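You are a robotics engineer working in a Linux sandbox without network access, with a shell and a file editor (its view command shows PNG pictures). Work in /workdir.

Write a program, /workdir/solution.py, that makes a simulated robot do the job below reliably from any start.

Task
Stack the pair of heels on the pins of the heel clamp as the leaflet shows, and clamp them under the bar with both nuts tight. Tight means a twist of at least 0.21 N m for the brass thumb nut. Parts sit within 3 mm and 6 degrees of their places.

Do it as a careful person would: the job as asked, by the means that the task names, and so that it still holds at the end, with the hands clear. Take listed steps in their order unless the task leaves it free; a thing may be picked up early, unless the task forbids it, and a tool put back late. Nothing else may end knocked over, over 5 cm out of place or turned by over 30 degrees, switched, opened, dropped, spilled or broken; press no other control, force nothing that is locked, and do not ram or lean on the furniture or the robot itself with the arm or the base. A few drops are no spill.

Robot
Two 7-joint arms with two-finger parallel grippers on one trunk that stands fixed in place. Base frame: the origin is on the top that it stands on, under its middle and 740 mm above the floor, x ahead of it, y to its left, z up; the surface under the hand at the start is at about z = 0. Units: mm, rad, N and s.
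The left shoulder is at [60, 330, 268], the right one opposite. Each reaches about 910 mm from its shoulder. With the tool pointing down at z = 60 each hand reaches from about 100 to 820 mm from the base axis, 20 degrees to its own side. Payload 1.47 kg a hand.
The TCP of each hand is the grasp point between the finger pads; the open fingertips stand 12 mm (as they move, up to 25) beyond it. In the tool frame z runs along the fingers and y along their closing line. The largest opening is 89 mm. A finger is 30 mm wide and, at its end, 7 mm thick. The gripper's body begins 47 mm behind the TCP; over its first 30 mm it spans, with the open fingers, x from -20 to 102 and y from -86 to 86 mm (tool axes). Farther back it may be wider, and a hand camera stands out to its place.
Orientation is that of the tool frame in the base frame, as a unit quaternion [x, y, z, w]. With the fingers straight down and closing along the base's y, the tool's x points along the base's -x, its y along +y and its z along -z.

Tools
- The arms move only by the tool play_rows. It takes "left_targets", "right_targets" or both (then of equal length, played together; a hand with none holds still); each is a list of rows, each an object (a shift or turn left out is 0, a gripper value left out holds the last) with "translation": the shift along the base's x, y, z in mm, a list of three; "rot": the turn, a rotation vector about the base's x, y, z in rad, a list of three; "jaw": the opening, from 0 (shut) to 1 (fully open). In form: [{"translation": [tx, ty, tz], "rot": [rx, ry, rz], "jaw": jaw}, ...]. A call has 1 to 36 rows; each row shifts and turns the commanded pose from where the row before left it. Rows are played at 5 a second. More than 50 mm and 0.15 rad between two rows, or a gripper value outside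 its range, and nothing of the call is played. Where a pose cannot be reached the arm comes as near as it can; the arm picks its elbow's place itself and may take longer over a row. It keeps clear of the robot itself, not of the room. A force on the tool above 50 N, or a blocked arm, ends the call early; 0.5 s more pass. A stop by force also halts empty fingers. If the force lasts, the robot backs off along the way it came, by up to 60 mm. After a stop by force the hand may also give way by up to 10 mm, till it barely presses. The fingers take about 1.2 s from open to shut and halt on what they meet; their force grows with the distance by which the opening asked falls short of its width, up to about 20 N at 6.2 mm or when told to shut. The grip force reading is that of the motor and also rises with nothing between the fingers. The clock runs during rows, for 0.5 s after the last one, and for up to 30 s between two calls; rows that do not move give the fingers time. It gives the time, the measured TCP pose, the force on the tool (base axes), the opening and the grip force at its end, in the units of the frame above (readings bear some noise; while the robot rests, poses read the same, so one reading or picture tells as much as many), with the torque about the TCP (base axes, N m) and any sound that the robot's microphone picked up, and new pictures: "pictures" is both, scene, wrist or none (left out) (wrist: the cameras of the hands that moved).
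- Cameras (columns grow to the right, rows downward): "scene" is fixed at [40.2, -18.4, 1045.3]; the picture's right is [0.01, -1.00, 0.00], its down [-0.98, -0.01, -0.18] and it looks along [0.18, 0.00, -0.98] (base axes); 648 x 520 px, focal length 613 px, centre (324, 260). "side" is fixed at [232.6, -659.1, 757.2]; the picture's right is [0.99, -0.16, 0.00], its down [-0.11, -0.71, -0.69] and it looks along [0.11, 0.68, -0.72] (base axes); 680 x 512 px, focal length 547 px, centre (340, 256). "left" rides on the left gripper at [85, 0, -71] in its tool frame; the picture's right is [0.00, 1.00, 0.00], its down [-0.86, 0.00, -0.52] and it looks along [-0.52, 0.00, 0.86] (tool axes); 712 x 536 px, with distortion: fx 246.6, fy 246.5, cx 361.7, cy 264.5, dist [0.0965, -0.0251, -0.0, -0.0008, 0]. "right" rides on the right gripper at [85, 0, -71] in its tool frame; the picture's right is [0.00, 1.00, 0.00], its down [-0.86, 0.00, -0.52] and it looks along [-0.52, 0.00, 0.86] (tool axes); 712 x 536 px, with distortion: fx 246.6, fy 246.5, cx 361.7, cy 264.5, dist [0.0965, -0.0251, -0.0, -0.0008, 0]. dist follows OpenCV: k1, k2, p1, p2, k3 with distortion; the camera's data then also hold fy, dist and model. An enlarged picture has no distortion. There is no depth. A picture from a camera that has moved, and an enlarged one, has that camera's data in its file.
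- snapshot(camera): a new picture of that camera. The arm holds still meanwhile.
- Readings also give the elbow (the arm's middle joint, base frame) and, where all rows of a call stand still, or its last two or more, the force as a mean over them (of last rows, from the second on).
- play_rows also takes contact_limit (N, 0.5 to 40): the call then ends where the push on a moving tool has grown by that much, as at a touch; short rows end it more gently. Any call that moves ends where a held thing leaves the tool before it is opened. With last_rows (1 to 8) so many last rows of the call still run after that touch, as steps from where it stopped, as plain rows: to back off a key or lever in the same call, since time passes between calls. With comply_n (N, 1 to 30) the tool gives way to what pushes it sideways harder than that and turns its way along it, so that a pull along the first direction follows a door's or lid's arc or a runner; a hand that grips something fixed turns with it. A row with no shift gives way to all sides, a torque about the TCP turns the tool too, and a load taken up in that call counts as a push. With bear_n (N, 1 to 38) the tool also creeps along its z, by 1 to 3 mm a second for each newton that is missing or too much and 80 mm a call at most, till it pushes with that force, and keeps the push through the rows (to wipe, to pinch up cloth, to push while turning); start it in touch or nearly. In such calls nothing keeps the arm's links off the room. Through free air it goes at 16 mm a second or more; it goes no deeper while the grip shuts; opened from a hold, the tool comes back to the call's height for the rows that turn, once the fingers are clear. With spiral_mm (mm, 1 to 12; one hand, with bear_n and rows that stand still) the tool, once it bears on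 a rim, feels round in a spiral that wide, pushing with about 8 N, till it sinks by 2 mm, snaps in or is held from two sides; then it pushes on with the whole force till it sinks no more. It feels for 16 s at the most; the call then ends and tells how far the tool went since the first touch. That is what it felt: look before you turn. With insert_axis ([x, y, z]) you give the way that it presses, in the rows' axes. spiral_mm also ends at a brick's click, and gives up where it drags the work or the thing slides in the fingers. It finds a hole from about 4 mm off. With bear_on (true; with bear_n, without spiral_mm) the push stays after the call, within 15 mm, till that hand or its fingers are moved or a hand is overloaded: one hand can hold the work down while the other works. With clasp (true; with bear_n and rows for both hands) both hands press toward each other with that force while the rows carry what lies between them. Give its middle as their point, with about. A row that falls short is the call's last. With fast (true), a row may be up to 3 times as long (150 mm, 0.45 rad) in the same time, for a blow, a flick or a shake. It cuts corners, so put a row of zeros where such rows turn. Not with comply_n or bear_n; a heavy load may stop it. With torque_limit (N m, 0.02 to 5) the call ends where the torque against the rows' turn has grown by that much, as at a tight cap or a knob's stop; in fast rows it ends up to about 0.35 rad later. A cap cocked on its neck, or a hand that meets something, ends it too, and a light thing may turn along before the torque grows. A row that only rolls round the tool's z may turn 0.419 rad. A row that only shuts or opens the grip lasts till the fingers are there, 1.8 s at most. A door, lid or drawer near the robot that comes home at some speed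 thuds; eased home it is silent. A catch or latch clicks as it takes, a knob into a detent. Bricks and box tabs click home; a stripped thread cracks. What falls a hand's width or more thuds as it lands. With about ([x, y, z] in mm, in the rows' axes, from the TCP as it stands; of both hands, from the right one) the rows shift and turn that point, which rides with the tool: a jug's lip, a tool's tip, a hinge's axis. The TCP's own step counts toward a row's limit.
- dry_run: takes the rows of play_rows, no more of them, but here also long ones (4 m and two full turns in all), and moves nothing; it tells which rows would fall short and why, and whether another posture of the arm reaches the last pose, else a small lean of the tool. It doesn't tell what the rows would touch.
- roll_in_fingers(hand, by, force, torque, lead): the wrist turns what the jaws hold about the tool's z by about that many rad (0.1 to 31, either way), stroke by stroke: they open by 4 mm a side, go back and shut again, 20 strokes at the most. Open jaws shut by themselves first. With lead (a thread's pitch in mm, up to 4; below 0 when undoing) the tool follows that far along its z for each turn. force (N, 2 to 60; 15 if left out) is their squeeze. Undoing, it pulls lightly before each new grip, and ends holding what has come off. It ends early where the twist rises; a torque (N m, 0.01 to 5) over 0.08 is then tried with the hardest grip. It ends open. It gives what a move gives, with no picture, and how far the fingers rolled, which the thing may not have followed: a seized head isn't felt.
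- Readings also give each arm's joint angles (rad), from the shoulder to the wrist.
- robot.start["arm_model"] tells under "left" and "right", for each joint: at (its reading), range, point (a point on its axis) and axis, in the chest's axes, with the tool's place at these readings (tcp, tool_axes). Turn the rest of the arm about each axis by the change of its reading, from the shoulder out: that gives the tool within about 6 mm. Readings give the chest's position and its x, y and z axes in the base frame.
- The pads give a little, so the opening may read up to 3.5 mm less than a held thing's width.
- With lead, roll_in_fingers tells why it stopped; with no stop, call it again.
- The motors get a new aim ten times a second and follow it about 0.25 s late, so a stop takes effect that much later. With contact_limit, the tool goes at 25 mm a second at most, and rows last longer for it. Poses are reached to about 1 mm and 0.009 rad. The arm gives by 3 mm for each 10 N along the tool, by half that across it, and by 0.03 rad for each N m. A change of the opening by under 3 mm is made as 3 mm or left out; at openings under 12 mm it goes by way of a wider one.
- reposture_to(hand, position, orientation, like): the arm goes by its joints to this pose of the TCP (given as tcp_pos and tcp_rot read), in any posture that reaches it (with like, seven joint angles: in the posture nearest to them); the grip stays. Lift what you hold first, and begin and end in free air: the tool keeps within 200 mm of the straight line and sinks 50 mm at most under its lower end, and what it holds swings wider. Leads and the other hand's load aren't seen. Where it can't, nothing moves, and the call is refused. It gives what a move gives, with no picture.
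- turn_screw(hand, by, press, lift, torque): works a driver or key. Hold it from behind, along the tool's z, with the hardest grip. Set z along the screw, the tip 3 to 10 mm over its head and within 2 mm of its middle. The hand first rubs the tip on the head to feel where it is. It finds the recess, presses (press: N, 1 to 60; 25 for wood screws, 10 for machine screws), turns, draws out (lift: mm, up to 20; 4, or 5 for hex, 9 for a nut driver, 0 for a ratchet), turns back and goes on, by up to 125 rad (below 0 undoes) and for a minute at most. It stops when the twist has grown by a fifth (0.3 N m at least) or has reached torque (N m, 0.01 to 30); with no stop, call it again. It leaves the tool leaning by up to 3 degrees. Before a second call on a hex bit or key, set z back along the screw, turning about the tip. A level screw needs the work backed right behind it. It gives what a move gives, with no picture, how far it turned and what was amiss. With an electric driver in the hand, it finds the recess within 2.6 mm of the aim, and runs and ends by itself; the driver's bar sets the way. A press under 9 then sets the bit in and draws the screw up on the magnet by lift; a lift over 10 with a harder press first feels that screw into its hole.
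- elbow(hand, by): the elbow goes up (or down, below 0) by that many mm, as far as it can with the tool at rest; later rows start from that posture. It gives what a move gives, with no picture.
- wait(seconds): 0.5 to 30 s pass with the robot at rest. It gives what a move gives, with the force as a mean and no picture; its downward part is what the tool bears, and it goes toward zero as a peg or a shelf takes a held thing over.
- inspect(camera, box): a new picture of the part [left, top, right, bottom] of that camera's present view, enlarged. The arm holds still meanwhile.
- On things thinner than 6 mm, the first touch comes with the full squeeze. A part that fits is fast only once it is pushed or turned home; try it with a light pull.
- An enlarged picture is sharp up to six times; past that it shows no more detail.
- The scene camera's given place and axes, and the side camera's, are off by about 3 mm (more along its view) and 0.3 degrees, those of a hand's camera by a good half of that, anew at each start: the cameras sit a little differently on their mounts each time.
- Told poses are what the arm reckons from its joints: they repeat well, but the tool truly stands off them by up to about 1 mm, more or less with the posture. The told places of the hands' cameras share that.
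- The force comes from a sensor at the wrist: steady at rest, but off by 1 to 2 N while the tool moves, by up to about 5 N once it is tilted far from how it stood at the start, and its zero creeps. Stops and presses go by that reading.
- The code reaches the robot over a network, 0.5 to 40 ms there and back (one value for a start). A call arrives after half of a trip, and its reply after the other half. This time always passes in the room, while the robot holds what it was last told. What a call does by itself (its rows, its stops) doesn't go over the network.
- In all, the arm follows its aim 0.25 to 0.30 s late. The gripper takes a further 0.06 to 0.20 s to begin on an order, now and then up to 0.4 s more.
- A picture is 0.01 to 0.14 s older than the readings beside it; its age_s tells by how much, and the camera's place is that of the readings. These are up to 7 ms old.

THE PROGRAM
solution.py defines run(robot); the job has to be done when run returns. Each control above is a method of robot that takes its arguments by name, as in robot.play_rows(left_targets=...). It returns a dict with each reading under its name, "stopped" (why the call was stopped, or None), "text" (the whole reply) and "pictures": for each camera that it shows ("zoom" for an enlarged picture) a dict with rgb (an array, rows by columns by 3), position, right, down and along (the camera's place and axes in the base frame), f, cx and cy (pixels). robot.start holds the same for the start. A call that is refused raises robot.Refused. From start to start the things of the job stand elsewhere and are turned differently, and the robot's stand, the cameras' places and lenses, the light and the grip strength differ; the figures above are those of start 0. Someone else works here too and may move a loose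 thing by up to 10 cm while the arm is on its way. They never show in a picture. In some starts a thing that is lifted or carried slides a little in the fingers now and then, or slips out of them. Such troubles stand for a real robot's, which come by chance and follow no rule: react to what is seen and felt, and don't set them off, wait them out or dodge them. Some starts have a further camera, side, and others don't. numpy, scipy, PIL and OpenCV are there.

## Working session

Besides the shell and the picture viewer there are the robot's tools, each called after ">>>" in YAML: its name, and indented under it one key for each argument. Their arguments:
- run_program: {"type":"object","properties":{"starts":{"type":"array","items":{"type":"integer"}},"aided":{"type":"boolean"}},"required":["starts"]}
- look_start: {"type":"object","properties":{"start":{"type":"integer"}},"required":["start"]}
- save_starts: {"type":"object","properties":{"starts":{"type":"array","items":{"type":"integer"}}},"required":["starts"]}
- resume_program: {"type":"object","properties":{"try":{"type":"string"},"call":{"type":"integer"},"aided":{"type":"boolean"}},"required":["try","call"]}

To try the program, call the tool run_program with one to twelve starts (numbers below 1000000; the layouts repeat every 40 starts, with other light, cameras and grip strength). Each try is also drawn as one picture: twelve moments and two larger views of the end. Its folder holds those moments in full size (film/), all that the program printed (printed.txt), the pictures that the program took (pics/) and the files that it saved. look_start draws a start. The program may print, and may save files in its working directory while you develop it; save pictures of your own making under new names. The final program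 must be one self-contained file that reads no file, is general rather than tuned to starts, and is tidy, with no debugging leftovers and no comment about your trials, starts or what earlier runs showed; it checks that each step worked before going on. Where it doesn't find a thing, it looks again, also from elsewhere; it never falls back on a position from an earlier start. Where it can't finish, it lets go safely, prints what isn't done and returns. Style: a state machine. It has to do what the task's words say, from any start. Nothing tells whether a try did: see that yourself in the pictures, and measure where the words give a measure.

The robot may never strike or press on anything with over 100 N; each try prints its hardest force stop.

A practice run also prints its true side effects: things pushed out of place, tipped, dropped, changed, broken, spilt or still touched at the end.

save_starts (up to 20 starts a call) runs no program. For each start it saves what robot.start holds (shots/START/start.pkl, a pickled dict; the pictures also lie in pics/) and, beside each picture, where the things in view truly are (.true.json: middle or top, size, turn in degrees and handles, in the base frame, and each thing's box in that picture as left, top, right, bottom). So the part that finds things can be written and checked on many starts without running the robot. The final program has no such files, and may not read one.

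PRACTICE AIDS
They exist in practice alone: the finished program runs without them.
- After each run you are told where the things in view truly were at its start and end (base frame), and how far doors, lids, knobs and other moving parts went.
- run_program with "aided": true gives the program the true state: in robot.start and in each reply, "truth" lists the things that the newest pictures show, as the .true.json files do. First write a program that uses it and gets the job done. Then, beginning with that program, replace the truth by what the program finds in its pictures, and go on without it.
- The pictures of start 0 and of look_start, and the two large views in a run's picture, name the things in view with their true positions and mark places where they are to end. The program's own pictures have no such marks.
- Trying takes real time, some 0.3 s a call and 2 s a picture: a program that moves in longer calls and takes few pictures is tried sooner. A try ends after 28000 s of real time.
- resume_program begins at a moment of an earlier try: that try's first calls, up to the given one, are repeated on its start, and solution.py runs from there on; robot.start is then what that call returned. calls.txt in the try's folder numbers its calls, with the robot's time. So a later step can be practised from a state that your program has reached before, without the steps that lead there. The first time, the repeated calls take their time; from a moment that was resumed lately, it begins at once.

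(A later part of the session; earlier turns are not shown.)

```bash
cd /workdir && cat src/j_job.py src/z_run.py
```

```text
# --------------------------------------------------------------------------- the job

READY = 38.0            # from this far off a part is seen a last time before it is gripped
NEAR = 5.0              # from this far over the pins or studs a held part is lined up
MOST_SETBACKS = 10      # on the way to one seat


class Impasse(Exception):
    """The job cannot be finished."""


def entry_height(kind):
    """The height over the clamp's foot at which a part meets the pins or studs."""
    return STUD_TOP if kind in (BAR, NUT) else PIN_TOP


class Job:
    """The state machine.  Each state is a method that gives the next state, or raises a Setback."""

    def __init__(self, robot):
        self.arms = Arms(robot)
        self.bench = Bench(self.arms)
        self.part = None        # the sighting of the part in work
        self.plan = None        # how it is taken up
        self.grip = None        # how it is held; None while the hands are empty
        self.placing = None     # where it is bound for
        self.seat = None        # that place in the clamp's frame
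        self.aside = False      # whether it is only to be moved to a handier place
        self.sought = None      # a missing kind of thing, and where to look first
        self.setbacks = 0

    @property
    def hand(self):
        return self.plan.hand

    def run(self, state=None):
        state = state or self.prepare
        while state is not None:
            try:
                state = state()
            except Setback as setback:
                print(f"Setback: {setback}.")
                self.setbacks += 1
                state = self.recover if self.setbacks <= MOST_SETBACKS else None
            except Impasse as impasse:
                print(f"Impasse: {impasse}.")
                return

    # ----- finding things

    def prepare(self):
        """Find the leaflet, so as to keep clear of it, and how the hands' cameras sit."""
        arms = self.arms
        leaflet = find_leaflet([arms.viewed(*shot) for shot in arms.robot.start["pictures"].items()])
        if leaflet is None:
            arms.room.solids = [leaflet_solid(390.0, 0.0, 900.0)]
        else:
            arms.room.solids = [leaflet_solid(*leaflet[0])]
            self.bench.middle = leaflet[0][1]
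        for hand in HANDS:
            arms.calibrate(hand)
        return self.survey

    def survey(self):
        for outlook in self.bench.survey():
            self.bench.scan(*outlook)
        return self.choose

    def lose(self, thing, place):
        """Forget where a thing was, and have it searched for about a place."""
        if thing in self.bench.things:
            self.bench.things.remove(thing)
        self.sought = thing.kind, place[:2]

    def search(self):
        (kind, place), self.sought = self.sought, None
        missing = self.bench.missing(kind)
        for count, outlook in enumerate(self.bench.outlooks(place)):
            self.bench.scan(*outlook, (kind,), (0.0, 22.0, 45.0) if count and kind is not CLAMP else (0.0,))
            if self.bench.missing(kind) < missing:
                return self.choose if self.grip is None else self.carry
        raise Impasse(f"a {kind.name} cannot be found")

    # ----- taking up a part

    def seat_goals(self):
        kind, seats = self.bench.next_step()
        turns = {BAR: np.pi * np.arange(2), NUT: np.pi / 6 * np.arange(12)}.get(kind, [0.0])
        return [(0.0, self.bench.clamp.frame @ seat @ flat_pose(0, 0, 0, yaw)) for seat in seats for yaw in turns]

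    def choose(self):
        """Decide which part goes on next, and how."""
        bench = self.bench
        kind, seats = bench.next_step()
        if kind is None or kind is NUT:
            return None
        if bench.missing(CLAMP) or not bench.sighted(kind):
            self.sought = CLAMP if bench.missing(CLAMP) else kind, None
            return self.search
        parts = bench.sighted(kind)[::-1]
        for part, seat in itertools.product(parts, seats):
            if is_near(turned_like(kind, part.frame, bench.clamp.frame), bench.clamp.frame @ seat, 2.2, 0.07):
                bench.things.remove(part)
                bench.mounted.append((kind, seat))
                self.setbacks = 0
                return self.choose
        for self.aside, self.part in itertools.product((False, True), parts):
            self.plan = self.plan_aside() if self.aside else self.plan_mounting()
            if self.plan is not None:
                return self.examine
        raise Impasse(f"no hand can take up a {kind.name}")

    def plan_mounting(self):
        part, goals = self.part, self.seat_goals()
        if tilt_of(part.frame) > MOST_TILT:
            return None
        return plan_transfer(self.arms, part, upright_grips(part.kind), lambda grip: goals, self.bench.solids(part))

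    def plan_aside(self):
        part, spots = self.part, self.bench.free_spots(self.part)
        fallen = part.kind is NUT and tilt_of(part.frame) > MOST_TILT
        grips = righting_grips(part.frame) if fallen else upright_grips(part.kind, steep=True)
        return plan_transfer(self.arms, part, grips, lambda grip: resting_goals(part, grip, spots), self.bench.solids(part))

    def examine(self):
        """Come up to the part, and see on the way that it still lies as planned."""
        arms, part, plan = self.arms, self.part, self.plan
        planned = part.frame
        arms.go(plan.hand, plan.run.first)
        arms.grip(plan.hand, plan.opening)
        for distance in (HOVER, READY):
            if distance < HOVER:
                arms.move(plan.hand, plan.grip.tool(part.frame) @ pose(-distance * UP))
            if not self.bench.measure(plan.hand, part):
                self.lose(part, part.middle)
                raise Setback(f"the {part.kind.name} is not where it was")
            if not is_near(part.frame, planned, 6.0, 0.1):
                part.failed_grips.clear()
                raise Setback(f"the {part.kind.name} does not lie as it seemed to")
        return self.grasp

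    def holds(self):
        return -6 < self.arms.opening(self.hand) - self.grip.width < 4

    def grasp(self):
        arms, part, hand, grip = self.arms, self.part, self.hand, self.plan.grip
        tool = grip.tool(part.frame)
        leaving = departure(part.kind, grip, tool)
        part.failed_grips.append((hand, grip.held))
        if not arms.reaches(hand, [tool] + leaving):
            raise Setback(f"the {hand} hand does not reach the {part.kind.name}")
        arms.move(hand, tool @ pose((4 - READY) * UP))
        if arms.feel(hand, tool, 5.0, 3.0) > 2.5:
            raise Setback(f"something is in the fingers' way at the {part.kind.name}")
        arms.grip(hand, 0.0)
        self.grip = grip
        if not self.holds():
            self.grip = None
            arms.grip(hand, self.plan.opening)
            raise Setback(f"the fingers missed the {part.kind.name}")
        self.bench.things.remove(part)
        arms.loads[hand] = load_points(part.kind, grip.held)
        for target in leaving:
            arms.move(hand, target, 12.0)
        return self.carry

    # ----- carrying and mounting it

    def carry(self):
        """Take the part over an open seat, or over a free spot where that cannot be."""
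        arms, bench, part = self.arms, self.bench, self.part
        if not self.holds():
            raise Setback(f"the {part.kind.name} has slipped out of the fingers")
        for self.aside in (self.aside, True):
            goals = resting_goals(part, self.grip, bench.free_spots(part)) if self.aside else self.seat_goals()
            self.placing = plan_placing(arms.room, self.hand, part.kind, self.grip, goals, bench.solids(), arms.joints(self.hand))
            if self.placing is not None:
                arms.go(self.hand, self.placing.run.first)
                return self.set_down if self.aside else self.align
        raise Impasse(f"there is no place for the {part.kind.name}")

    def see_load(self):
        """Find how the part sits in the fingers.  Gives whether the picture bears that out."""
        arms, kind, grip = self.arms, self.part.kind, self.grip
        if not self.holds():
            raise Setback(f"the {kind.name} has slipped out of the fingers")
        tool = arms.tool(self.hand)
        view = arms.look(self.hand, surroundings(kind, tool @ grip.held, 10))
        pivot = pose(UP * (tip_depth(grip.width) - 3))
        guesses = [tool @ pivot @ pose((x, 0, 0), rotation((0, turn, 0))) @ inverse(pivot) @ grip.held
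                   for turn in (0, 0.25, -0.25) for x in (0, 7, -7)]
        found = best_fit(kind, guesses, view, (5, 0.7, 4, 0.05, 0.15, 0.05), (), tool[:3, :3], 0.8)
        if found.support > LEAST_SUPPORT:
            self.grip = Grip(inverse(tool) @ found.frame, grip.width, grip.cost)
            arms.loads[self.hand] = load_points(kind, self.grip.held)
        self.part.frame = tool @ self.grip.held
        return found.support > LEAST_SUPPORT

    def let_go(self):
        """Open the fingers, and leave the part as a loose one where it is now."""
        arms, part = self.arms, self.part
        part.frame = arms.tool(self.hand) @ self.grip.held
        arms.grip(self.hand, self.grip.width + RELEASE)
        self.grip = arms.loads[self.hand] = None
        part.failed_grips.clear()
        self.bench.things.append(part)
        arms.rise(self.hand)

    def set_down(self):
        arms, hand, planned = self.arms, self.hand, self.grip
        self.see_load()
        if not is_near(self.grip.held, planned.held, 3.0, 0.1):
            return self.carry
        tool = planned.tool(self.placing.goal)
        arms.feel(hand, shifted(tool, UP * 20), 6.0, 5.0)
        if arms.feel(hand, shifted(tool, -UP), 4.0) > 7:
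            raise Setback(f"something is in the way of the {self.part.kind.name}")
        self.let_go()
        self.part.frame = levelled(self.part.frame, self.part.middle)
        self.setbacks += 1
        return self.check

    def seated_tool(self, height=0.0):
        """The tool's pose with the part over its seat."""
        seat = turned_like(self.part.kind, self.bench.clamp.frame @ self.seat, self.placing.goal)
        return self.grip.tool(shifted(seat, UP * height))

    def align(self):
        """Line the part up just over the pins or studs, by pictures of both."""
        arms, bench, kind, hand = self.arms, self.bench, self.part.kind, self.hand
        self.seat = min(bench.next_step()[1], key=lambda seat: apart(bench.clamp.frame @ seat, self.placing.goal)[0])
        for _ in range(5):
            if not self.see_load():
                self.aside = True
                raise Setback(f"the {kind.name} cannot be made out in the fingers")
            view = arms.look(hand, surroundings(CLAMP, bench.clamp.frame, 5))
            if not bench.locate_clamp(view, self.part.solids()):
                self.lose(bench.clamp, bench.clamp.middle)
                raise Setback("the clamp is not where it was")
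            target, end = self.seated_tool(entry_height(kind) - self.seat[2, 3] + NEAR), self.seated_tool()
            if not hand_is_clear(end, (self.grip.width,), bench.solids()) or not arms.reaches(hand, [target, end]):
                self.aside = True
                raise Setback(f"the {kind.name} cannot be put on as it is held")
            if is_near(arms.tool(hand), target, 2.0, 0.02):
                return self.insert
            if not is_near(shifted(arms.tool(hand), UP * (target - arms.tool(hand))[2, 3]), target, 5.0, 0.05):
                arms.move(hand, carrying_pose(kind, self.grip, end), 15.0)
            arms.move(hand, target, 15.0)
        raise Setback(f"the {kind.name} does not line up")

    def insert(self):
        arms, kind, hand = self.arms, self.part.kind, self.hand
        arms.move(hand, self.seated_tool(entry_height(kind) - self.seat[2, 3] + 3))
        arms.feel(hand, self.seated_tool(-1.5), 9.0, 1.5)
        if (arms.tool(hand) - self.seated_tool())[2, 3] > 1.8:
            raise Setback(f"the {kind.name} did not go down to its seat")
        self.let_go()
        return self.check

    def check(self):
        """See where the part has come to lie."""
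        if not self.bench.measure(self.hand, self.part):
            self.lose(self.part, self.part.middle)
            raise Setback(f"the {self.part.kind.name} is not where it was let go")
        return self.choose

    # ----- when things go wrong

    def recover(self):
        """Get the hands clear of the work, and go on from what they hold."""
        arms = self.arms
        if self.grip is not None and not self.holds():
            self.grip = arms.loads[self.hand] = None
            self.lose(self.part, arms.tool(self.hand)[:3, 3])
            arms.rise(self.hand)
            arms.grip(self.hand, FULL_OPENING)
        for hand in HANDS:
            arms.rise(hand)
        if self.sought is not None:
            return self.search
        return self.choose if self.grip is None else self.carry


def run(robot):
    Job(robot).run()
```

```bash
cd /workdir && cat src/a_base.py src/b_solid.py src/c_arm.py
```

```text
"""Stack a pair of heels on the pins of a heel clamp and clamp them under the bar.

Every thing is found in pictures by fitting a model of its edges.  Every posture is
chosen by inverse kinematics against a capsule model of the robot and the room.  The job
itself is a state machine (class Job) in which each state checks its own outcome.

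Poses are 4 x 4 matrices in the base frame; units are mm, rad, N and s.
"""
import itertools
from dataclasses import dataclass, field

import cv2
import numpy as np
from scipy.spatial.transform import Rotation

UP = np.array([0.0, 0.0, 1.0])
HANDS = ("left", "right")
OTHER = {"left": "right", "right": "left"}


# --------------------------------------------------------------------------- geometry

def rotation(vector):
    return Rotation.from_rotvec(vector).as_matrix()


def rotation_vector(matrix):
    return Rotation.from_matrix(matrix[:3, :3]).as_rotvec()


def pose(position=(0, 0, 0), matrix=np.eye(3)):
    result = np.eye(4)
    result[:3, :3] = matrix
    result[:3, 3] = position
    return result


def flat_pose(x, y, z, yaw=0.0):
    return pose((x, y, z), rotation(UP * yaw))


def inverse(frame):
    return pose(-frame[:3, :3].T @ frame[:3, 3], frame[:3, :3].T)


def apply(frame, points):
    return np.asarray(points, float) @ frame[:3, :3].T + frame[:3, 3]


def shifted(frame, shift):
    return pose(frame[:3, 3] + shift, frame[:3, :3])


def turned(frame, vector, about):
    """The frame turned by a rotation vector about a point."""
    matrix = rotation(vector)
    return pose(about + matrix @ (frame[:3, 3] - about), matrix @ frame[:3, :3])


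def yaw_of(frame):
    return np.arctan2(frame[1, 0] - frame[0, 1], frame[0, 0] + frame[1, 1])


def tilt_of(frame):
    return np.arccos(np.clip(frame[2, 2], -1, 1))


def wrap(angle, period=2 * np.pi):
    return (angle + period / 2) % period - period / 2


def norm(vectors):
    return np.linalg.norm(vectors, axis=-1)


def unit(vectors):
    return vectors / (norm(vectors)[..., None] + 1e-12)


def apart(one, two):
    """Distance and angle between two poses."""
    return norm(one[:3, 3] - two[:3, 3]), norm(rotation_vector(inverse(one) @ two))


def is_near(one, two, distance, angle):
    return all(np.less(apart(one, two), (distance, angle)))


def box_points(low, high):
    return np.array(list(itertools.product(*zip(low, high))), float)


class Solid:
    """A convex prism: an anticlockwise outline between two heights, set in a frame."""

    def __init__(self, outline, bottom, top, frame=np.eye(4)):
        outline = np.asarray(outline, float)
        self.outline, self.bottom, self.top, self.frame = outline, bottom, top, frame
        along = unit(np.roll(outline, -1, 0) - outline)
        sides = np.column_stack([along[:, 1], -along[:, 0], np.zeros(len(outline))])
        offsets = np.r_[(sides[:, :2] * outline).sum(1), top, -bottom]
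        self.normals = np.vstack([sides, UP, -UP]) @ frame[:3, :3].T
        self.offsets = offsets + self.normals @ frame[:3, 3]
        self.corners = apply(frame, [(x, y, z) for z in (bottom, top) for x, y in outline])

    def placed(self, frame):
        return Solid(self.outline, self.bottom, self.top, frame @ self.frame)

    def gap(self, points, widening=0.0):
        """How far points lie outside (a lower bound; below 0 inside), with the outline widened."""
        heights = points @ self.normals.T - self.offsets
        return np.maximum(heights[..., :-2].max(-1) - widening, heights[..., -2:].max(-1))

    def crossed(self, starts, ends, margin=0.0):
        """Which of the segments pass through the solid, grown by a margin."""
        room = self.offsets + margin - starts @ self.normals.T
        rate = (ends - starts) @ self.normals.T
        where = room / np.where(np.abs(rate) < 1e-9, 1e-9, rate)
        enter = np.where(rate <= -1e-9, where, 0.0).max(-1)
        leave = np.where(rate > -1e-9, where, 1.0).min(-1)
        return enter < leave


def circle(radius, centre=(0, 0), count=24):
    angles = np.arange(count) * 2 * np.pi / count
    return np.column_stack([np.cos(angles), np.sin(angles)]) * radius + centre


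def rectangle(x_low, x_high, y_low, y_high):
    return np.array([(x_low, y_low), (x_high, y_low), (x_high, y_high), (x_low, y_high)], float)


def segment_distance(a, b, c, d):
    """Distance between the segments a-b and c-d."""
    u, v, w = b - a, d - c, a - c
    uu, vv, uv, uw, vw = (np.einsum("...k,...k", x, y)
                          for x, y in ((u, u), (v, v), (u, v), (u, w), (v, w)))
    s = np.clip((uv * vw - vv * uw) / (uu * vv - uv * uv + 1e-6), 0, 1)
    t = np.clip((uv * s + vw) / (vv + 1e-6), 0, 1)
    s = np.clip((uv * t - uw) / (uu + 1e-6), 0, 1)
    return norm(w + s[..., None] * u - t[..., None] * v)


# --------------------------------------------------------------------------- the gripper

FULL_OPENING = 89.0


def tip_depth(opening):
    """How far the fingertips stand beyond the TCP; the fingers swing on 55 mm links."""
    return np.sqrt(55.0 ** 2 - (opening / 2 - 9.0) ** 2) - 30.0


def finger_solids(opening):
    """Both fingers with their links and the gripper's body, in the tool frame."""
    half, tip = opening / 2, tip_depth(opening)
    solids = [Solid(rectangle(-28, 28, -55, 55), -120, -46)]
    for side in (1, -1):
        for half_x, inner, outer, bottom, top in ((15, 0, 7, tip - 42, tip), (10, 0, 15, tip - 50, tip - 10),
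                                                  (14, 2, 24, -50, tip - 34), (10, 14, 46, -60, tip - 46)):
            low, high = sorted((side * (half + inner), side * (half + outer)))
            solids.append(Solid(rectangle(-half_x, half_x, low, high), bottom, top))
    return solids


def finger_points(opening):
    """Points on the skin of the fingers, in the tool frame."""
    half, tip = opening / 2, tip_depth(opening)
    rings = ((13, 0, 0), (13, 7, 0), (15, 0, 2), (15, 7, 2), (15, 7, 8), (15, 0, 10), (10, 15, 10), (15, 7, 22),
             (10, 15, 24), (13, 24, 36), (10, 44, 62))
    return np.array([(x, side * (half + out), tip - up) for side in (1, -1) for half_x, out, up in rings
                     for x in np.linspace(-half_x, half_x, 5)])


# --------------------------------------------------------------------------- the arms

# The left arm is the mirror image of the right one, so one chain serves both.
MIRROR = {"left": np.array([1.0, -1.0, 1.0]), "right": np.ones(3)}
SHOULDER = np.array([60.0, -330.0, 268.0])
LINKS = np.array([(0, 0, 0), (0, 0, 0), (0, 0, 0), (52.5, 0, 293), (-77.5, 0, 342.5), (0, 0, 0), (-76, 0, 97)])
FLANGE_TO_TCP = 150.0
FLANGE_TO_TOOL = np.diag([-1.0, -1.0, 1.0])
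JOINT_LOW = np.array([-3.054, -2.024, -3.054, -0.052, -3.054, -1.658, -3.054]) + 0.06
JOINT_HIGH = np.array([3.054, 2.059, 3.054, 3.159, 3.054, 3.106, 3.054]) - 0.06

# Capsules: link (7 is the tool), one end, the other end, radius.
ARM_CAPSULES = (
    (0, (0, 0, -268), (0, 0, -190), 61), (0, (0, 0, -190), (0, 0, -40), 49),
    (0, (-80, -20, -235), (-80, 20, -235), 22), (1, (0, -15, 0), (0, 60, 0), 50),
    (2, (0, 78, 0), (0, 78, 110), 48), (2, (0, 0, 110), (0, 78, 110), 49), (2, (0, 0, 110), (0, 0, 215), 46),
    (3, (0, 0, 215), (52, 0, 293), 47), (3, (52, -10, 293), (52, 28, 293), 48),
    (4, (0, -66, 0), (-77, -66, 85), 46), (4, (-77, -66, 85), (-77, 0, 85), 46), (4, (-77, 0, 85), (-77, 0, 180), 45),
    (5, (0, 0, -165), (0, -62, -85), 38), (5, (0, -62, -85), (0, -62, 0), 38),
    (6, (0, -20, 0), (0, 25, 0), 40), (6, (0, 0, 0), (-76, 0, 0), 40), (6, (-76, 0, -25), (-76, 0, 97), 42),
    (7, (0, -20, -140), (0, -20, -80), 37), (7, (0, 20, -140), (0, 20, -80), 37),
    (7, (-46, 0, -105), (-46, 0, -92), 25), (7, (88, -8, -78), (88, 8, -78), 21),
    (7, (35, 0, -120), (85, 0, -85), 8), (7, (0, -75, -52), (0, 75, -52), 13), (7, (0, -42, 2), (0, 42, 2), 16),
)
TRUNK_CAPSULES = (((0, 0, 0), (0, 0, 42), 52), ((-120, 13, 97), (64, 13, 97), 17), ((-120, -13, 97), (64, -13, 97), 17),
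                  ((0, 0, 105), (-220, 0, 950), 27), ((-230, -60, 1000), (-230, 60, 1000), 110))
CAPSULE_LINK, CAPSULE_A, CAPSULE_B, CAPSULE_R = (np.array(column) for column in zip(*ARM_CAPSULES))
TRUNK_A, TRUNK_B, TRUNK_R = (np.array(column, float) for column in zip(*TRUNK_CAPSULES))
SELF_PAIRS = np.nonzero(CAPSULE_LINK[None] - CAPSULE_LINK[:, None] >= np.where(CAPSULE_LINK < 4, 4, 3))
LEAST_GAP = 8.0
TRAVEL_HEIGHT = 84.0    # fingers and loads travel above everything on the bench


def joint_turn(angles, joint):
    """Rotation matrices of a joint: the even ones turn about z, the odd ones about y."""
    i, j = (2, 0) if joint % 2 else (0, 1)
    matrices = np.tile(np.eye(3), np.shape(angles) + (1, 1))
    matrices[..., i, i] = matrices[..., j, j] = np.cos(angles)
    matrices[..., j, i] = np.sin(angles)
    matrices[..., i, j] = -np.sin(angles)
    return matrices


def link_frames(joints):
    """Origins and axes of the right arm's base, its links 1 to 6 and its tool."""
    joints = np.asarray(joints, float)
    origins = [np.broadcast_to(SHOULDER, joints.shape[:-1] + (3,))]
    axes = [np.broadcast_to(np.eye(3), joints.shape[:-1] + (3, 3))]
    for joint, link in enumerate(LINKS):
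        origins.append(origins[-1] + axes[-1] @ link)
        axes.append(axes[-1] @ joint_turn(joints[..., joint], joint))
    origins[7] = origins[7] + FLANGE_TO_TCP * axes[7][..., 2]
    axes[7] = axes[7] @ FLANGE_TO_TOOL
    return np.stack(origins, -2), np.stack(axes, -3)


def mirrored(hand, frame):
    signs = np.r_[MIRROR[hand], 1.0]
    return frame * np.outer(signs, signs)


def tool_pose(hand, joints):
    origins, axes = link_frames(joints)
    return mirrored(hand, pose(origins[7], axes[7]))


def arm_capsules(hand, joints):
    origins, axes = link_frames(joints)
    origins, axes = origins[..., CAPSULE_LINK, :], axes[..., CAPSULE_LINK, :, :]
    return [(origins + (axes @ ends[..., None])[..., 0]) * MIRROR[hand] for ends in (CAPSULE_A, CAPSULE_B)]


def postures(hand, tool):
    """The elbow-up postures that reach a tool pose, sampled over the last joint's angle."""
    tool = mirrored(hand, tool)
    q7, bend, flip = (grid.ravel() for grid in np.meshgrid(np.arange(-2.99, 2.99, 0.006), (1, -1), (1, -1)))
    wrist_axes = tool[:3, :3] @ FLANGE_TO_TOOL @ joint_turn(-q7, 6)
    reach = tool[:3, 3] - FLANGE_TO_TCP * tool[:3, 2] - wrist_axes @ LINKS[6] - SHOULDER
    line, upper, fore = unit(reach), norm(LINKS[3]), norm(LINKS[4])
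    with np.errstate(invalid="ignore", divide="ignore"):
        q4 = (np.arccos((norm(reach) ** 2 - upper ** 2 - fore ** 2) / (2 * upper * fore))
              + np.arctan2(LINKS[3, 0], LINKS[3, 2]) - np.arctan2(LINKS[4, 0], LINKS[4, 2]))
        in_plane = LINKS[3] + joint_turn(q4, 3) @ LINKS[4]
        slope = np.arctan2(in_plane[:, 0], in_plane[:, 2])
        # The arm's plane swivels about the line to the wrist till the forearm is square to joint 6.
        share = (line * wrist_axes[:, :, 1]).sum(1)
        across = wrist_axes[:, :, 1] - share[:, None] * line
        cosine = -share / norm(across) / np.tan(q4 - slope)
        sine = bend * np.sqrt(1 - cosine ** 2)
        square = cosine[:, None] * unit(across) + sine[:, None] * np.cross(line, unit(across))
        y3 = np.cross(line, square)
        z3 = np.cos(slope)[:, None] * line - np.sin(slope)[:, None] * square
        upper_axes = np.stack([np.cross(y3, z3), y3, z3], -1)
        rest = np.swapaxes(upper_axes @ joint_turn(q4, 3), 1, 2) @ wrist_axes
        joints = np.column_stack([
            np.arctan2(flip * z3[:, 1], flip * z3[:, 0]), flip * np.arccos(np.clip(z3[:, 2], -1, 1)),
            np.arctan2(flip * y3[:, 2], -flip * upper_axes[:, 2, 0]), q4,
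            np.arctan2(-rest[:, 0, 1], rest[:, 1, 1]), np.arctan2(-rest[:, 2, 0], rest[:, 2, 2]), q7])
        elbow_up = ((upper_axes @ LINKS[3])[:, 2] > 70) & (np.abs(y3[:, 2]) < 0.62)
        return joints[elbow_up & in_range(joints)]


def in_range(joints):
    return ((joints > JOINT_LOW) & (joints < JOINT_HIGH)).all(-1)


def awkwardness(joints):
    """A cost that favours an upright arm plane and joints far from their ends."""
    swivel = link_frames(joints)[1][..., 3, 2, 1]
    room = np.minimum(joints - JOINT_LOW, JOINT_HIGH - joints)
    return (4 * swivel ** 2 + 0.25 * joints[..., 2] ** 2 + 0.1 * np.abs(joints[..., 4])
            + 6 * (np.maximum(0.35 - room, 0) ** 2).sum(-1) + 3 * np.maximum(0.8 - joints[..., 3], 0))


def follow(hand, joints, tool):
    """The postures that reach a nearby tool pose by the least change from the given ones."""
    tool = mirrored(hand, tool)
    joints = np.array(joints, float)
    for _ in range(4):
        origins, axes = link_frames(joints)
        spins = np.stack([axes[:, joint + 1, :, 1 if joint % 2 else 2] for joint in range(7)], 1)
        jacobian = np.concatenate([np.cross(spins, origins[:, 7:] - origins[:, 1:]) / 300, spins], 2)
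        turn = Rotation.from_matrix(tool[:3, :3] @ np.swapaxes(axes[:, 7], 1, 2)).as_rotvec()
        error = np.column_stack([(tool[:3, 3] - origins[:, 7]) / 300, turn])
        square = np.swapaxes(jacobian, 1, 2) @ jacobian + 1e-4 * np.eye(6)
        joints += (jacobian @ np.linalg.solve(square, error[..., None]))[..., 0]
    return joints, norm(error) < 0.003


def between(start, end, step=25.0, turn_step=0.2, about=np.zeros(3)):
    """Poses from start (left out) to end, along which a point of the tool runs straight."""
    shift = apply(end, about) - apply(start, about)
    turn = rotation_vector(end @ inverse(start))
    count = int(max(1, np.ceil(norm(shift) / step), np.ceil(norm(turn) / turn_step)))
    return [shifted(turned(start, turn * k / count, apply(start, about)), shift * k / count)
            for k in range(1, count + 1)]


@dataclass
class Room:
    """What the arms have to keep clear of."""
    low: np.ndarray = field(default_factory=lambda: np.array([-330.0, -900.0, 28.0]))
    high: np.ndarray = field(default_factory=lambda: np.array([565.0, 540.0, 900.0]))
    solids: list = field(default_factory=list)

    def take_in(self, points, margin):
        """Widen the room to the left, to places that are known to be free."""
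        self.high[1] = max(self.high[1], points[:, 1].max() + margin)


@dataclass
class Run:
    """A way of running through some poses: its cost and its first and last postures."""
    cost: float
    first: np.ndarray
    last: np.ndarray


def crowding(gaps):
    return np.maximum(30 - gaps, 0) / 15 + 99 * (gaps < LEAST_GAP)


class Planner:
    """Postures and routes for one arm, with the other arm at rest."""

    def __init__(self, hand, room, other_joints, load=None):
        """load: points of what the hand holds, in the tool frame."""
        self.hand, self.room = hand, room
        ends = arm_capsules(OTHER[hand], other_joints)
        self.fixed = (np.vstack([ends[0], TRUNK_A]), np.vstack([ends[1], TRUNK_B]),
                      np.r_[CAPSULE_R + np.where(CAPSULE_LINK < 2, 0, 20), TRUNK_R + 3])
        self.tips = box_points((-15, -52, 0), (15, 52, 25))
        self.load = load

    def clearance(self, joints, travelling=False):
        """The least gap to the robot itself and to the room, for each posture."""
        a, b = arm_capsules(self.hand, joints)
        i, j = SELF_PAIRS
        gaps = [(segment_distance(a[:, i], b[:, i], a[:, j], b[:, j]) - CAPSULE_R[i] - CAPSULE_R[j]).min(1)]
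        moving = CAPSULE_LINK > 1
        a_moving, b_moving, radii = a[:, moving], b[:, moving], CAPSULE_R[moving]
        to_fixed = segment_distance(a_moving[:, :, None], b_moving[:, :, None], *self.fixed[:2])
        gaps.append((to_fixed - radii[:, None] - self.fixed[2]).min((1, 2)))
        body = slice(None, None if travelling else -1)
        points = np.concatenate([a_moving[:, body], b_moving[:, body], (a_moving + b_moving)[:, body] / 2], 1)
        radii = np.tile(radii[body], 3)
        inside = np.minimum(points - self.room.low, self.room.high - points).min(2)
        gaps.append((inside - radii).min(1) + 8)
        gaps += [(solid.gap(points) - radii).min(1) for solid in self.room.solids]
        origins, axes = link_frames(joints)
        carried = self.tips if self.load is None else np.vstack([self.tips, self.load])
        carried = ((carried * MIRROR[self.hand]) @ np.swapaxes(axes[:, 7], 1, 2) + origins[:, 7:]) * MIRROR[self.hand]
        if travelling:
            gaps.append(carried[..., 2].min(1) - TRAVEL_HEIGHT + 8)
            gaps += [solid.gap(carried).min(1) for solid in self.room.solids]
        if self.load is not None:
            own, load = CAPSULE_LINK < 4, carried[:, len(self.tips):, None]
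            gaps.append((segment_distance(load, load, a[:, None, own], b[:, None, own]) - CAPSULE_R[own]).min((1, 2)))
            gaps.append((segment_distance(load, load, *self.fixed[:2]) - self.fixed[2]).min((1, 2)))
        return np.min(gaps, 0)

    def runs(self, poses, near=None):
        """The best ways of running through poses, each a small step from the one before.

        Gives their costs, their postures at each pose, and their least gaps up to each pose."""
        joints = postures(self.hand, poses[0])
        costs = awkwardness(joints)
        if near is not None:
            costs = costs + 0.15 * np.abs(joints - near).max(1) + 0.02 * np.abs(joints - near).sum(1)
        order = np.argsort(costs)
        kept = order[np.sort(np.unique(np.round(joints[order] / 0.3), axis=0, return_index=True)[1])][:60]
        if not len(kept):
            return costs, np.zeros((0, len(poses), 7)), np.zeros((0, len(poses)))
        gaps = self.clearance(joints[kept])
        best = np.argsort(costs[kept] + crowding(gaps))[:10]
        ways, gaps = [joints[kept][best]], [gaps[best]]
        for step in poses[1:]:
            joints, reached = follow(self.hand, ways[-1], step) if gaps[-1].max() >= LEAST_GAP else (ways[-1], False)
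            ways.append(joints)
            fine = reached & in_range(joints)
            gaps.append(np.where(fine, np.minimum(gaps[-1], self.clearance(joints) if fine.any() else 0), 0))
        return costs[kept][best], np.stack(ways, 1), np.stack(gaps, 1)

    def run(self, poses, near=None):
        """The best way through poses in straight lines, or None where there is none."""
        steps = poses[:1] + [step for one, two in zip(poses, poses[1:]) for step in between(one, two, 35, 0.25)]
        costs, ways, gaps = self.runs(steps, near)
        if not (gaps[:, -1] >= LEAST_GAP).any():
            return None
        costs = costs + crowding(gaps[:, -1])
        return Run(costs.min(), ways[costs.argmin(), 0], ways[costs.argmin(), -1])

    def is_free(self, start, end, least):
        """Whether the straight way in joint space is clear; least(posture) gives the gap needed."""
        joints = np.linspace(start, end, int(np.abs(end - start).max() / 0.05) + 2)
        return bool((self.clearance(joints, travelling=True) >= least(joints)).all())

    def route(self, start, goal):
        """Postures through which the arm gets from start to goal, or None."""
        ends = np.array([start, goal])
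        end_gaps = self.clearance(ends, travelling=True)
        if end_gaps[1] < 0:
            return None

        def least(joints):
            away = np.abs(joints[:, None] - ends).max(2)
            return np.minimum((np.minimum(end_gaps, 9) - 2 + 25 * np.maximum(away - 0.25, 0)).min(1), 18)

        if self.is_free(start, goal, least):
            return [goal]
        random = np.random.default_rng(0)
        trees = [[(start, None)], [(goal, None)]]
        for attempt in range(500):
            spread = np.array([0.5, 0.3, 0.3, 0.4, 0.5, 0.4, 1.0]) * (0.3 + attempt / 200)
            via = start + (goal - start) * random.uniform(0, 1, 7) ** random.choice([0.3, 1, 3])
            via = np.clip(via + spread * random.normal(size=7), JOINT_LOW, JOINT_HIGH)
            if self.clearance(via[None], travelling=True)[0] < 22:
                continue
            nearest = [min(tree, key=lambda node: norm(node[0] - via)) for tree in trees]
            joined = [self.is_free(node[0], via, least) for node in nearest]
            if all(joined):
                way = ancestors(nearest[0])[::-1] + [via] + ancestors(nearest[1])
                return self.tightened(way, least)[1:]
            for tree, node, free in zip(trees, nearest, joined):
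                if free:
                    tree.append((via, node))
        return None

    def tightened(self, way, least):
        """A route with needless postures dropped and the others drawn toward their neighbours."""
        k = 1
        while k < len(way) - 1:
            if self.is_free(way[k - 1], way[k + 1], least):
                del way[k]
                continue
            for joint, share in itertools.product(range(7), (1.0, 0.5)):
                via = way[k].copy()
                via[joint] += share * ((way[k - 1][joint] + way[k + 1][joint]) / 2 - via[joint])
                if self.is_free(way[k - 1], via, least) and self.is_free(via, way[k + 1], least):
                    way[k] = via
            k += 1
        return way

    def legs(self, start, end):
        """A straight way in joint space, cut so that the tool runs fairly straight on each leg."""
        path = link_frames(np.linspace(start, end, 15))[0][:, 7]
        bulge = segment_distance(path, path, path[0], path[-1]).max()
        if bulge < 110 and path[:, 2].min() > min(path[0, 2], path[-1, 2]) - 25:
            return [end]
        return self.legs(start, (start + end) / 2) + self.legs((start + end) / 2, end)


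def ancestors(node):
    return [] if node is None else [node[0]] + ancestors(node[1])
```

```bash
cd /workdir && cat src/d_vision.py src/e_things.py
```

```text
# --------------------------------------------------------------------------- vision

class Shape:
    """The edges of a thing and the solids that it fills, in its own frame."""

    def __init__(self, spacing=3.0):
        self.spacing = spacing
        self.solids = []
        self.edges = np.zeros((0, 4, 3))    # point, tangent and the normals of the two faces
        self.weights = np.zeros((0, 2))     # as a silhouette, and with both faces in view

    def line(self, start, end, one, two, weight=1.0, crease=0.4):
        start, end = np.array(start, float), np.array(end, float)
        count = max(1, int(round(norm(end - start) / self.spacing)))
        points = start + (end - start) * (np.arange(count)[:, None] + 0.5) / count
        rows = [(point, unit(end - start), one, two) for point in points]
        self.edges = np.concatenate([self.edges, rows])
        self.weights = np.concatenate([self.weights, [(weight, weight * crease)] * count])
        return self

    def marking(self, outline, height, facing=UP, weight=1.0):
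        """A figure drawn on a face, or the mouth of a hole."""
        for a, b in zip(outline, np.roll(outline, -1, 0)):
            self.line((*a, height), (*b, height), facing, facing, weight, 1.0)
        return self

    def prism(self, outline, bottom, top, weights=(1.0, 1.0, 1.0), core=None):
        """weights: of the lower rim, the upright edges and the upper rim; core: a convex outline within."""
        solid = Solid(outline, bottom, top)
        self.solids.append(solid if core is None else Solid(core, bottom, top))
        sides = solid.normals[:-2]
        for a, b, side, before in zip(outline, np.roll(outline, -1, 0), sides, np.roll(sides, 1, 0)):
            self.line((*a, bottom), (*b, bottom), side, -UP, weights[0])
            self.line((*a, bottom), (*a, top), side, before, weights[1], 0.0)
            self.line((*a, top), (*b, top), side, UP, weights[2])
        return self

    def add(self, shape, frame, weight):
        """Take in another shape."""
        edges = shape.edges @ frame[:3, :3].T
        edges[:, 0] += frame[:3, 3]
        self.edges = np.concatenate([self.edges, edges])
        self.weights = np.concatenate([self.weights, shape.weights * weight])
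        self.solids += shape.placed_solids(frame)
        return self

    def placed_solids(self, frame):
        return [solid.placed(frame) for solid in self.solids]

    def corners(self, frame=np.eye(4)):
        return apply(frame, np.vstack([solid.corners for solid in self.solids]))

    def seen_edges(self, frame, eye, most=1000):
        """Points, tangents and weights of the edges that the thing shows to an eye."""
        eye = apply(inverse(frame), eye)
        facing = np.einsum("nk,njk->nj", eye - self.edges[:, 0], self.edges[:, 2:]) > 0
        weights = np.where(facing.all(1), self.weights[:, 1], self.weights[:, 0]) * facing.any(1)
        kept = np.nonzero(weights)[0]
        kept = kept[np.linspace(0, len(kept) - 1, min(len(kept), most)).astype(int)]
        edges, weights = self.edges[kept], weights[kept]
        free = np.ones(len(edges), bool)
        for solid in self.solids if len(self.solids) > 1 else ():
            free &= ~solid.crossed(eye, edges[:, 0], -0.25)
        return apply(frame, edges[free, 0]), edges[free, 1] @ frame[:3, :3].T, weights[free]


class View:
    """A picture, the place of its camera and what stands in front of that camera."""

    def __init__(self, picture, shift=np.zeros(3), solids=(), capsules=None):
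        self.levels = [np.asarray(picture["rgb"], np.float32)]
        for _ in range(4):
            self.levels.append(cv2.pyrDown(self.levels[-1]))
        self.levels[0] = cv2.GaussianBlur(self.levels[0], (0, 0), 0.7)
        self.size = np.array(self.levels[0].shape[1::-1])
        self.eye = np.array(picture["position"], float) + shift
        self.axes = np.array([picture["right"], picture["down"], picture["along"]], float)
        self.focal = np.array([picture["f"], picture.get("fy", picture["f"])], float)
        self.centre = np.array([picture["cx"], picture["cy"]], float)
        self.distortion = picture.get("dist", (0.0,) * 5)
        self.solids, self.capsules = list(solids), capsules

    def project(self, points):
        """Pixel places of points; those behind the camera land far outside the picture."""
        local = (points - self.eye) @ self.axes.T
        x, y = np.moveaxis(local[..., :2] / np.maximum(local[..., 2:], 1.0), -1, 0)
        k1, k2, p1, p2, k3 = self.distortion
        r2 = np.minimum(x * x + y * y, 2.9)
        scale = 1 + r2 * (k1 + r2 * (k2 + r2 * k3))
        bent = np.stack([x * scale + 2 * p1 * x * y + p2 * (r2 + 2 * x * x),
                         y * scale + 2 * p2 * x * y + p1 * (r2 + 2 * y * y)], -1)
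        return np.clip(self.centre + self.focal * bent, -1e4, 1e4)

    def frames(self, points, border=3):
        places = self.project(points)
        return ((places > border) & (places < self.size - border)).all(-1)

    def shows(self, points, solids=()):
        """Which points lie in the picture with nothing in front of them."""
        shown = self.frames(points)
        for solid in self.solids + list(solids):
            shown &= ~solid.crossed(self.eye, points, 0.3)
        if self.capsules is not None:
            a, b, radii = self.capsules
            shown &= (segment_distance(self.eye, points[:, None], a, b) > radii).all(1)
        return shown

    def pixel_size(self, point):
        return max((point - self.eye) @ self.axes[2], 30.0) / self.focal[0]

    def colours(self, points, step=0.0):
        """The colours at a two-dimensional array of points, blurred to suit a step in mm."""
        pixels = step / self.pixel_size(points.reshape(-1, 3).mean(0))
        level = int(np.clip(np.log2(max(pixels, 1.0)) + 0.3, 0, len(self.levels) - 1))
        places = ((self.project(points) - 0.5) / 2 ** level).astype(np.float32)
        return cv2.remap(self.levels[level], places, None, cv2.INTER_LINEAR, borderMode=cv2.BORDER_REPLICATE)


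def contrast_weight(contrast):
    """From 0 where the colour hardly changes to 1 at a plain edge."""
    return contrast ** 2 / (contrast ** 2 + 0.035 ** 2)


def edge_evidence(view, shape, frame, reach, solids):
    """For each edge point in view: its normal, and the offsets and strengths of the edges along that."""
    points, tangents, weights = shape.seen_edges(frame, view.eye)
    whole = weights.sum()
    normals = np.cross(tangents, unit(points - view.eye))
    shown = view.shows(points, solids) & (norm(normals) > 0.2)
    points, tangents, normals, weights = points[shown], tangents[shown], unit(normals[shown]), weights[shown]
    if not len(points):
        return None
    step = max(reach / 7, 0.8 * view.pixel_size(frame[:3, 3]))
    offsets = step * np.arange(-9, 10)
    lines = points[:, None] + offsets[:, None] * normals[:, None]
    along = min(1.5 * step, 1.0)
    colours = np.mean([view.colours(lines + k * along * tangents[:, None], step) for k in (-1, 0, 1)], 0)
    slopes = norm(colours[:, 2:] - colours[:, :-2])
    before, here, after = slopes[:, :-2], slopes[:, 1:-1], slopes[:, 2:]
    peaks = (here > before) & (here >= after)
    places = offsets[2:-2] + step * np.where(peaks, (after - before) / (4 * here - 2 * after - 2 * before + 1e-6), 0)
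    strengths = peaks * contrast_weight(here / (norm(colours[:, 2:-2]) + 60))
    strengths *= np.sqrt(here / (cv2.dilate(here, np.ones((1, 7))) + 1e-6))
    return points, normals, weights, places, strengths, step, weights.sum() / whole


@dataclass
class Fit:
    frame: np.ndarray
    support: float = 0.0        # the share of the edges in view that the picture bears out
    seen: float = 0.0           # the share of the edges that is in view


def fit(shape, guess, view, spread, reach=4.0, solids=(), axes=np.eye(3)):
    """Move a shape from a guess onto the edges in a picture.

    spread: how far it may well lie from the guess, along and about some axes."""
    frame, freedoms = guess, np.kron(np.eye(2), axes)
    stiffness = freedoms / np.array(spread, float) ** 2 @ freedoms.T
    finest = max(0.5, 1.6 * view.pixel_size(guess[:3, 3]))
    for reach in np.geomspace(max(reach, finest), finest, 2 + int(1.5 * np.log2(max(reach / finest, 1)))):
        evidence = edge_evidence(view, shape, frame, reach, solids)
        if evidence is None:
            return Fit(frame)
        points, normals, weights, places, strengths, step, seen = evidence
        levers = np.column_stack([normals, np.cross(points - frame[:3, 3], normals)])
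        strayed = np.r_[frame[:3, 3] - guess[:3, 3], rotation_vector(frame @ inverse(guess))]
        change = np.zeros(6)
        for width in np.maximum(np.linspace(0.55, 0.3, 4) * reach, step):
            shares = strengths * np.exp(-0.5 * ((places - (levers @ change)[:, None]) / width) ** 2)
            total = shares.sum(1)
            aims = (shares * places).sum(1) / (total + 1e-9)
            trust = weights * total / (total + 0.2) / (2 * width) ** 2
            information = levers.T * trust @ levers + stiffness
            change = np.linalg.solve(information, levers.T @ (trust * aims) - stiffness @ strayed)
        frame = shifted(turned(frame, change[3:], frame[:3, 3]), change[:3])
    support = weights @ shares.max(1) / weights.sum()
    return Fit(frame, support, seen)


def edge_maps(colours, count=12):
    """For each of some directions a map of how well each cell shows an edge with that normal."""
    gx, gy = (cv2.Sobel(colours, cv2.CV_32F, dx, 1 - dx, scale=0.25) for dx in (1, 0))
    xx, yy, xy = (gx * gx).sum(2), (gy * gy).sum(2), (gx * gy).sum(2)
    size = np.sqrt(xx + yy)
    ridge = (size / (cv2.dilate(size, np.ones((3, 3))) + 1e-6)) ** 2
    scale = ridge * contrast_weight(0.6 * size / (norm(colours) + 60)) / (xx + yy + 1e-6)
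    doubled = np.arange(count)[:, None, None] * 2 * np.pi / count
    return (scale * (np.cos(doubled) * (xx - yy) + np.sin(doubled) * 2 * xy)).astype(np.float32)


def search(view, shape, rests, centre, radius, cell, tint=None, variants=1):
    """Slide a shape, in each of its resting poses, over a level square about a centre.

    tint tells which colours the thing may have.  Gives (score, pose) for the best places, with a
    number of variants of the pose for each."""
    height = np.mean([shape.corners(rest)[:, 2].min() for rest in rests[:3]]) + 8.0
    count = int(radius / cell)

    def level_grid(cells):
        steps = np.arange(-cells, cells + 1) * cell
        return np.dstack([*np.meshgrid(centre[0] + steps, centre[1] + steps), np.full((len(steps),) * 2, height)])

    grid = level_grid(count)
    allowed = view.frames(grid).astype(np.float32)
    if tint is not None:
        matches = tint(view.colours(grid, cell)).astype(np.float32)
        allowed *= np.clip(2.5 * cv2.blur(matches, (max(int(16 / cell), 1),) * 2), 0, 1)
    if allowed.max() < 0.9:
        return []
    outlines = []
    for rest in rests:
        points, tangents, weights = shape.seen_edges(shifted(rest, (*centre[:2], 0)), view.eye, 100)
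        rays = points - view.eye
        flat = view.eye + rays * ((height - view.eye[2]) / rays[:, 2:])
        normals = np.cross(tangents, rays)
        outlines.append(((flat[:, :2] - centre[:2]) / cell, np.arctan2(normals[:, 1], normals[:, 0]), weights))
    half = int(min(max(np.abs(cells).max() for cells, _, _ in outlines), 150)) + 1
    ground = level_grid(count + half)
    maps = edge_maps(view.colours(ground, cell)) * view.frames(ground)
    windows = np.lib.stride_tricks.sliding_window_view(maps, grid.shape[:2], axis=(1, 2))
    scores = []
    for cells, angles, weights in outlines:
        columns, rows = np.clip(np.rint(cells).astype(int) + half, 0, 2 * half).T
        shares = windows[np.rint(angles * len(maps) / np.pi).astype(int) % len(maps), rows, columns]
        scores.append(np.tensordot((weights / weights.sum()).astype(np.float32), shares, 1) * allowed)
    scores = np.array(scores)
    best = scores.max(0)
    found = []
    for row, column in zip(*np.nonzero((best == cv2.dilate(best, np.ones((int(24 / cell),) * 2))) & (best > 0.15))):
        near = np.s_[max(row - 3, 0):row + 4, max(column - 3, 0):column + 4]
        near_scores = scores[:, *near].reshape(len(rests), -1)
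        for k in np.argsort(-near_scores.max(1))[:variants]:
            x, y, _ = grid[near].reshape(-1, 3)[near_scores[k].argmax()]
            found.append((near_scores[k].max(), shifted(rests[k], (x, y, 0))))
    return sorted(found, key=lambda item: -item[0])


# --------------------------------------------------------------------------- the things

LAYER = 8.0
PLATE_TOP, PIN_TOP, POST_TOP, STUD_TOP = 14.0, 41.8, 46.0, 69.0
STATION_X, PIN_X, STUD_X = 44.0, 11.0, 105.0
BAR_HEIGHT, BAR_WIDTH = 10.0, 24.0
NUT_HEIGHT, HUB_HEIGHT, WHEEL_RADIUS, HUB_RADIUS = 17.0, 6.0, 15.0, 9.0
HEEL_BREAST = -24.0


def heel_outline(half_width):
    """A heel from above, about the point between its holes: the round back toward +y."""
    angles = np.linspace(0, np.pi, 25)
    back = np.column_stack([half_width * np.cos(angles), (half_width + 2) * np.sin(angles)])
    corner = np.array([(0, 2), (0.6, 0.6), (2, 0)]) + (0.88 - half_width, HEEL_BREAST)
    return np.vstack([back, corner, corner[::-1] * (-1, 1)])


def lift_shape(half_width):
    shape = Shape().prism(heel_outline(half_width), 0, LAYER)
    for side in (1, -1):
        shape.marking(circle(3.0, (side * PIN_X, 0), 12), LAYER)
    return shape


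def tip_shape():
    return Shape().prism(heel_outline(22.0), 0, LAYER - 0.7)


def bar_shape():
    end = np.array([(118, -11.85), (119.85, -10), (119.85, 10), (118, 11.85)])
    shape = Shape(5.0).prism(np.vstack([end, -end]), 0, BAR_HEIGHT)
    for side in (1, -1):
        shape.marking(circle(4.9, (side * STUD_X, 0), 16), BAR_HEIGHT)
    return shape


def nut_shape():
    star = circle(1.0) * np.tile([WHEEL_RADIUS, 13.85], 12)[:, None]
    shape = Shape().prism(star, HUB_HEIGHT, NUT_HEIGHT, (1.0, 0.5, 1.0), core=circle(14.0))
    shape.prism(circle(HUB_RADIUS), 0, HUB_HEIGHT, (1.0, 1.0, 0.3))
    return shape.marking(circle(4.4, count=16), NUT_HEIGHT).marking(circle(4.4, count=16), 0, -UP)


def clamp_shape():
    shape = Shape(5.0).prism(rectangle(-124.7, 124.7, -44.7, 44.7), 1, PLATE_TOP - 1, (0.2, 0.2, 0.4))
    for side in (1, -1):
        shape.marking(heel_outline(31.0) + (side * STATION_X, 0), PLATE_TOP)
        shape.prism(circle(9.0, (side * STUD_X, 0)), PLATE_TOP, POST_TOP, (0.0, 0.5, 1.0))
        shape.prism(circle(4.0, (side * STUD_X, 0)), POST_TOP, STUD_TOP - 1, (0.0, 0.6, 0.0))
        for pin in (side * STATION_X + PIN_X, side * STATION_X - PIN_X):
            shape.prism(circle(2.5, (pin, 0)), PLATE_TOP, PIN_TOP - 1.5, (0.0, 0.7, 0.0))
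            shape.marking(circle(1.35, (pin, 0), 6), PIN_TOP, weight=0.7)
    return shape


def board_shape(length, width):
    return Shape(6.0).prism(rectangle(-length / 2, length / 2, -width / 2, width / 2), 0, LAYER)


def fingertip_shape():
    """The outline that the open fingertips show to the hand's camera, in the tool frame."""
    shape, face = Shape(1.7), (1.0, 0.0, 0.0)
    for side in (1, -1):
        for start, end in (((15.5, 51.7, 8.7), (15.5, 51.7, -0.3)), ((14.75, 47.5, 11.23), (14.75, 50.8, 11.23)),
                           ((-10.5, 44.5, 11.03), (11.5, 44.5, 11.03)), ((-14.5, 44.5, 8), (-14.5, 44.5, -16))):
            shape.line(np.multiply(start, (1, side, 1)), np.multiply(end, (1, side, 1)), face, face, 1.0, 1.0)
    return shape


def tint(warmth, yellowness, red):
    """A test for colours by their ranges of log(red / green), log(green / blue) and red."""
    def test(colours):
        r, g, b = np.moveaxis(colours + 4.0, -1, 0)
        measures = zip((np.log(r / g), np.log(g / b), r), (warmth, yellowness, red))
        return np.all([(low < measure) & (measure < high) for measure, (low, high) in measures], 0)
    return test


def brass_tint(colours):
    return tint((0.0, 0.6), (0.68, 9), (45, 999))(colours) | tint((-0.08, 0.2), (0.2, 9), (190, 999))(colours) | (colours[..., 0] > 241)


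def level_rests(height, period, count):
    return [flat_pose(0, 0, height, yaw) for yaw in np.arange(count) * period / count]


def tumbled_rests(shape, height, tilts, count):
    """Poses of a shape tipped toward every side, with its lowest point at a height and its middle over the origin."""
    rests = []
    for tilt, heading in itertools.product(tilts, np.arange(count) * 2 * np.pi / count):
        rest = pose(matrix=rotation(UP * heading) @ rotation((0, tilt, 0)))
        corners = shape.corners(rest)
        rests.append(shifted(rest, (*-corners.mean(0)[:2], height - corners[:, 2].min())))
    return rests


@dataclass(eq=False)
class Kind:
    """A kind of thing: how it looks, how it may lie and how many there are."""
    name: str
    shape: Shape
    tint: object
    rests: list
    count: int = 2
    cell: float = 1.6

    def __post_init__(self):
        corners = self.shape.corners()
        self.low, self.high = corners.min(0), corners.max(0)
        self.middle = (self.low + self.high) / 2
        self.radius = norm(corners - self.middle).max()


HEEL_RESTS = level_rests(5.0, 2 * np.pi, 48)
WIDE = Kind("wide lift", lift_shape(29.0), tint((0.04, 0.38), (0.12, 0.56), (85, 999)), HEEL_RESTS)
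MEDIUM = Kind("medium lift", lift_shape(26.5), tint((0.55, 1.3), (-0.1, 0.45), (45, 999)), HEEL_RESTS)
NARROW = Kind("narrow lift", lift_shape(24.0), tint((0.25, 0.62), (0.1, 0.6), (45, 190)), HEEL_RESTS)
TIP = Kind("rubber tip", tip_shape(), tint((-0.12, 0.28), (-0.18, 0.24), (0, 90)), HEEL_RESTS)
BAR = Kind("bar", bar_shape(), tint((-0.1, 0.22), (-0.14, 0.23), (60, 999)), level_rests(5.0, np.pi, 90), 1, 2.2)
NUT = Kind("thumb nut", nut_shape(), brass_tint,
           level_rests(5.0, np.pi / 6, 3) + tumbled_rests(nut_shape(), 5.0, (0.8, np.pi / 2), 16), cell=1.1)
CLAMP = Kind("clamp", clamp_shape(), tint((-0.6, 0.03), (-0.1, 0.5), (20, 200)), level_rests(0.0, 2 * np.pi, 120), 1, 2.4)
BOARDS = tuple(Kind("board", board_shape(*size), None, level_rests(0.0, np.pi, 90), 1, 3.5)
               for size in ((250, 180), (260, 150)))
HEELS = (WIDE, MEDIUM, NARROW, TIP)
PARTS = (*HEELS, BAR, NUT)
FINGERTIPS = fingertip_shape()

# The leaflet leans on its stand; its frame lies under the middle of the sheet's lower edge.
LEAFLET_HALF_WIDTH, LEAFLET_DEPTH, LEAFLET_HEIGHT = 210.0, 150.0, 265.0


def leaflet_solid(x, y, half_width=LEAFLET_HALF_WIDTH):
    profile = [(0, 0), (LEAFLET_DEPTH + 45, 0), (LEAFLET_DEPTH + 45, LEAFLET_HEIGHT), (LEAFLET_DEPTH, LEAFLET_HEIGHT)]
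    return Solid(profile, -half_width, half_width, pose((x, y, 0), rotation((np.pi / 2, 0, 0))))


def find_leaflet(views):
    """Where the leaflet's lower edge is, from the step from white to darker all round its sheet."""
    slope = unit(np.array([LEAFLET_DEPTH, 0, LEAFLET_HEIGHT]))
    across = np.array([0.0, 1.0, 0.0])
    rim = [(y * across + 2 * slope, slope) for y in np.linspace(-200, 200, 14)]
    rim += [(side * LEAFLET_HALF_WIDTH * across + up * slope, -side * across)
            for side in (1, -1) for up in np.linspace(10, 200, 10)]
    points, inward = np.moveaxis(np.array(rim), 1, 0)
    places = np.array(list(itertools.product(np.arange(300, 580, 4.0), np.arange(-600, 500, 5.0), [0.0])))
    votes = np.zeros(len(places))
    for view in views:
        inner, outer = (places[:, None] + points + 5 * way * inward for way in (1, -1))
        light, dark = (view.colours(side, 2.0) + 10 for side in (inner, outer))
        white = (light[..., 2] > 0.68 * light.max(-1)) & (light[..., 2] > 100)
        step = np.clip(np.log(light[..., 2] / dark[..., 2]), -0.3, 0.3) / 0.3
        votes += ((np.where(white, step, -0.3) - 0.1) * view.frames(inner) * view.frames(outer)).sum(1)
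    return (places[votes.argmax(), :2], votes.max()) if votes.max() > 5 else None
```

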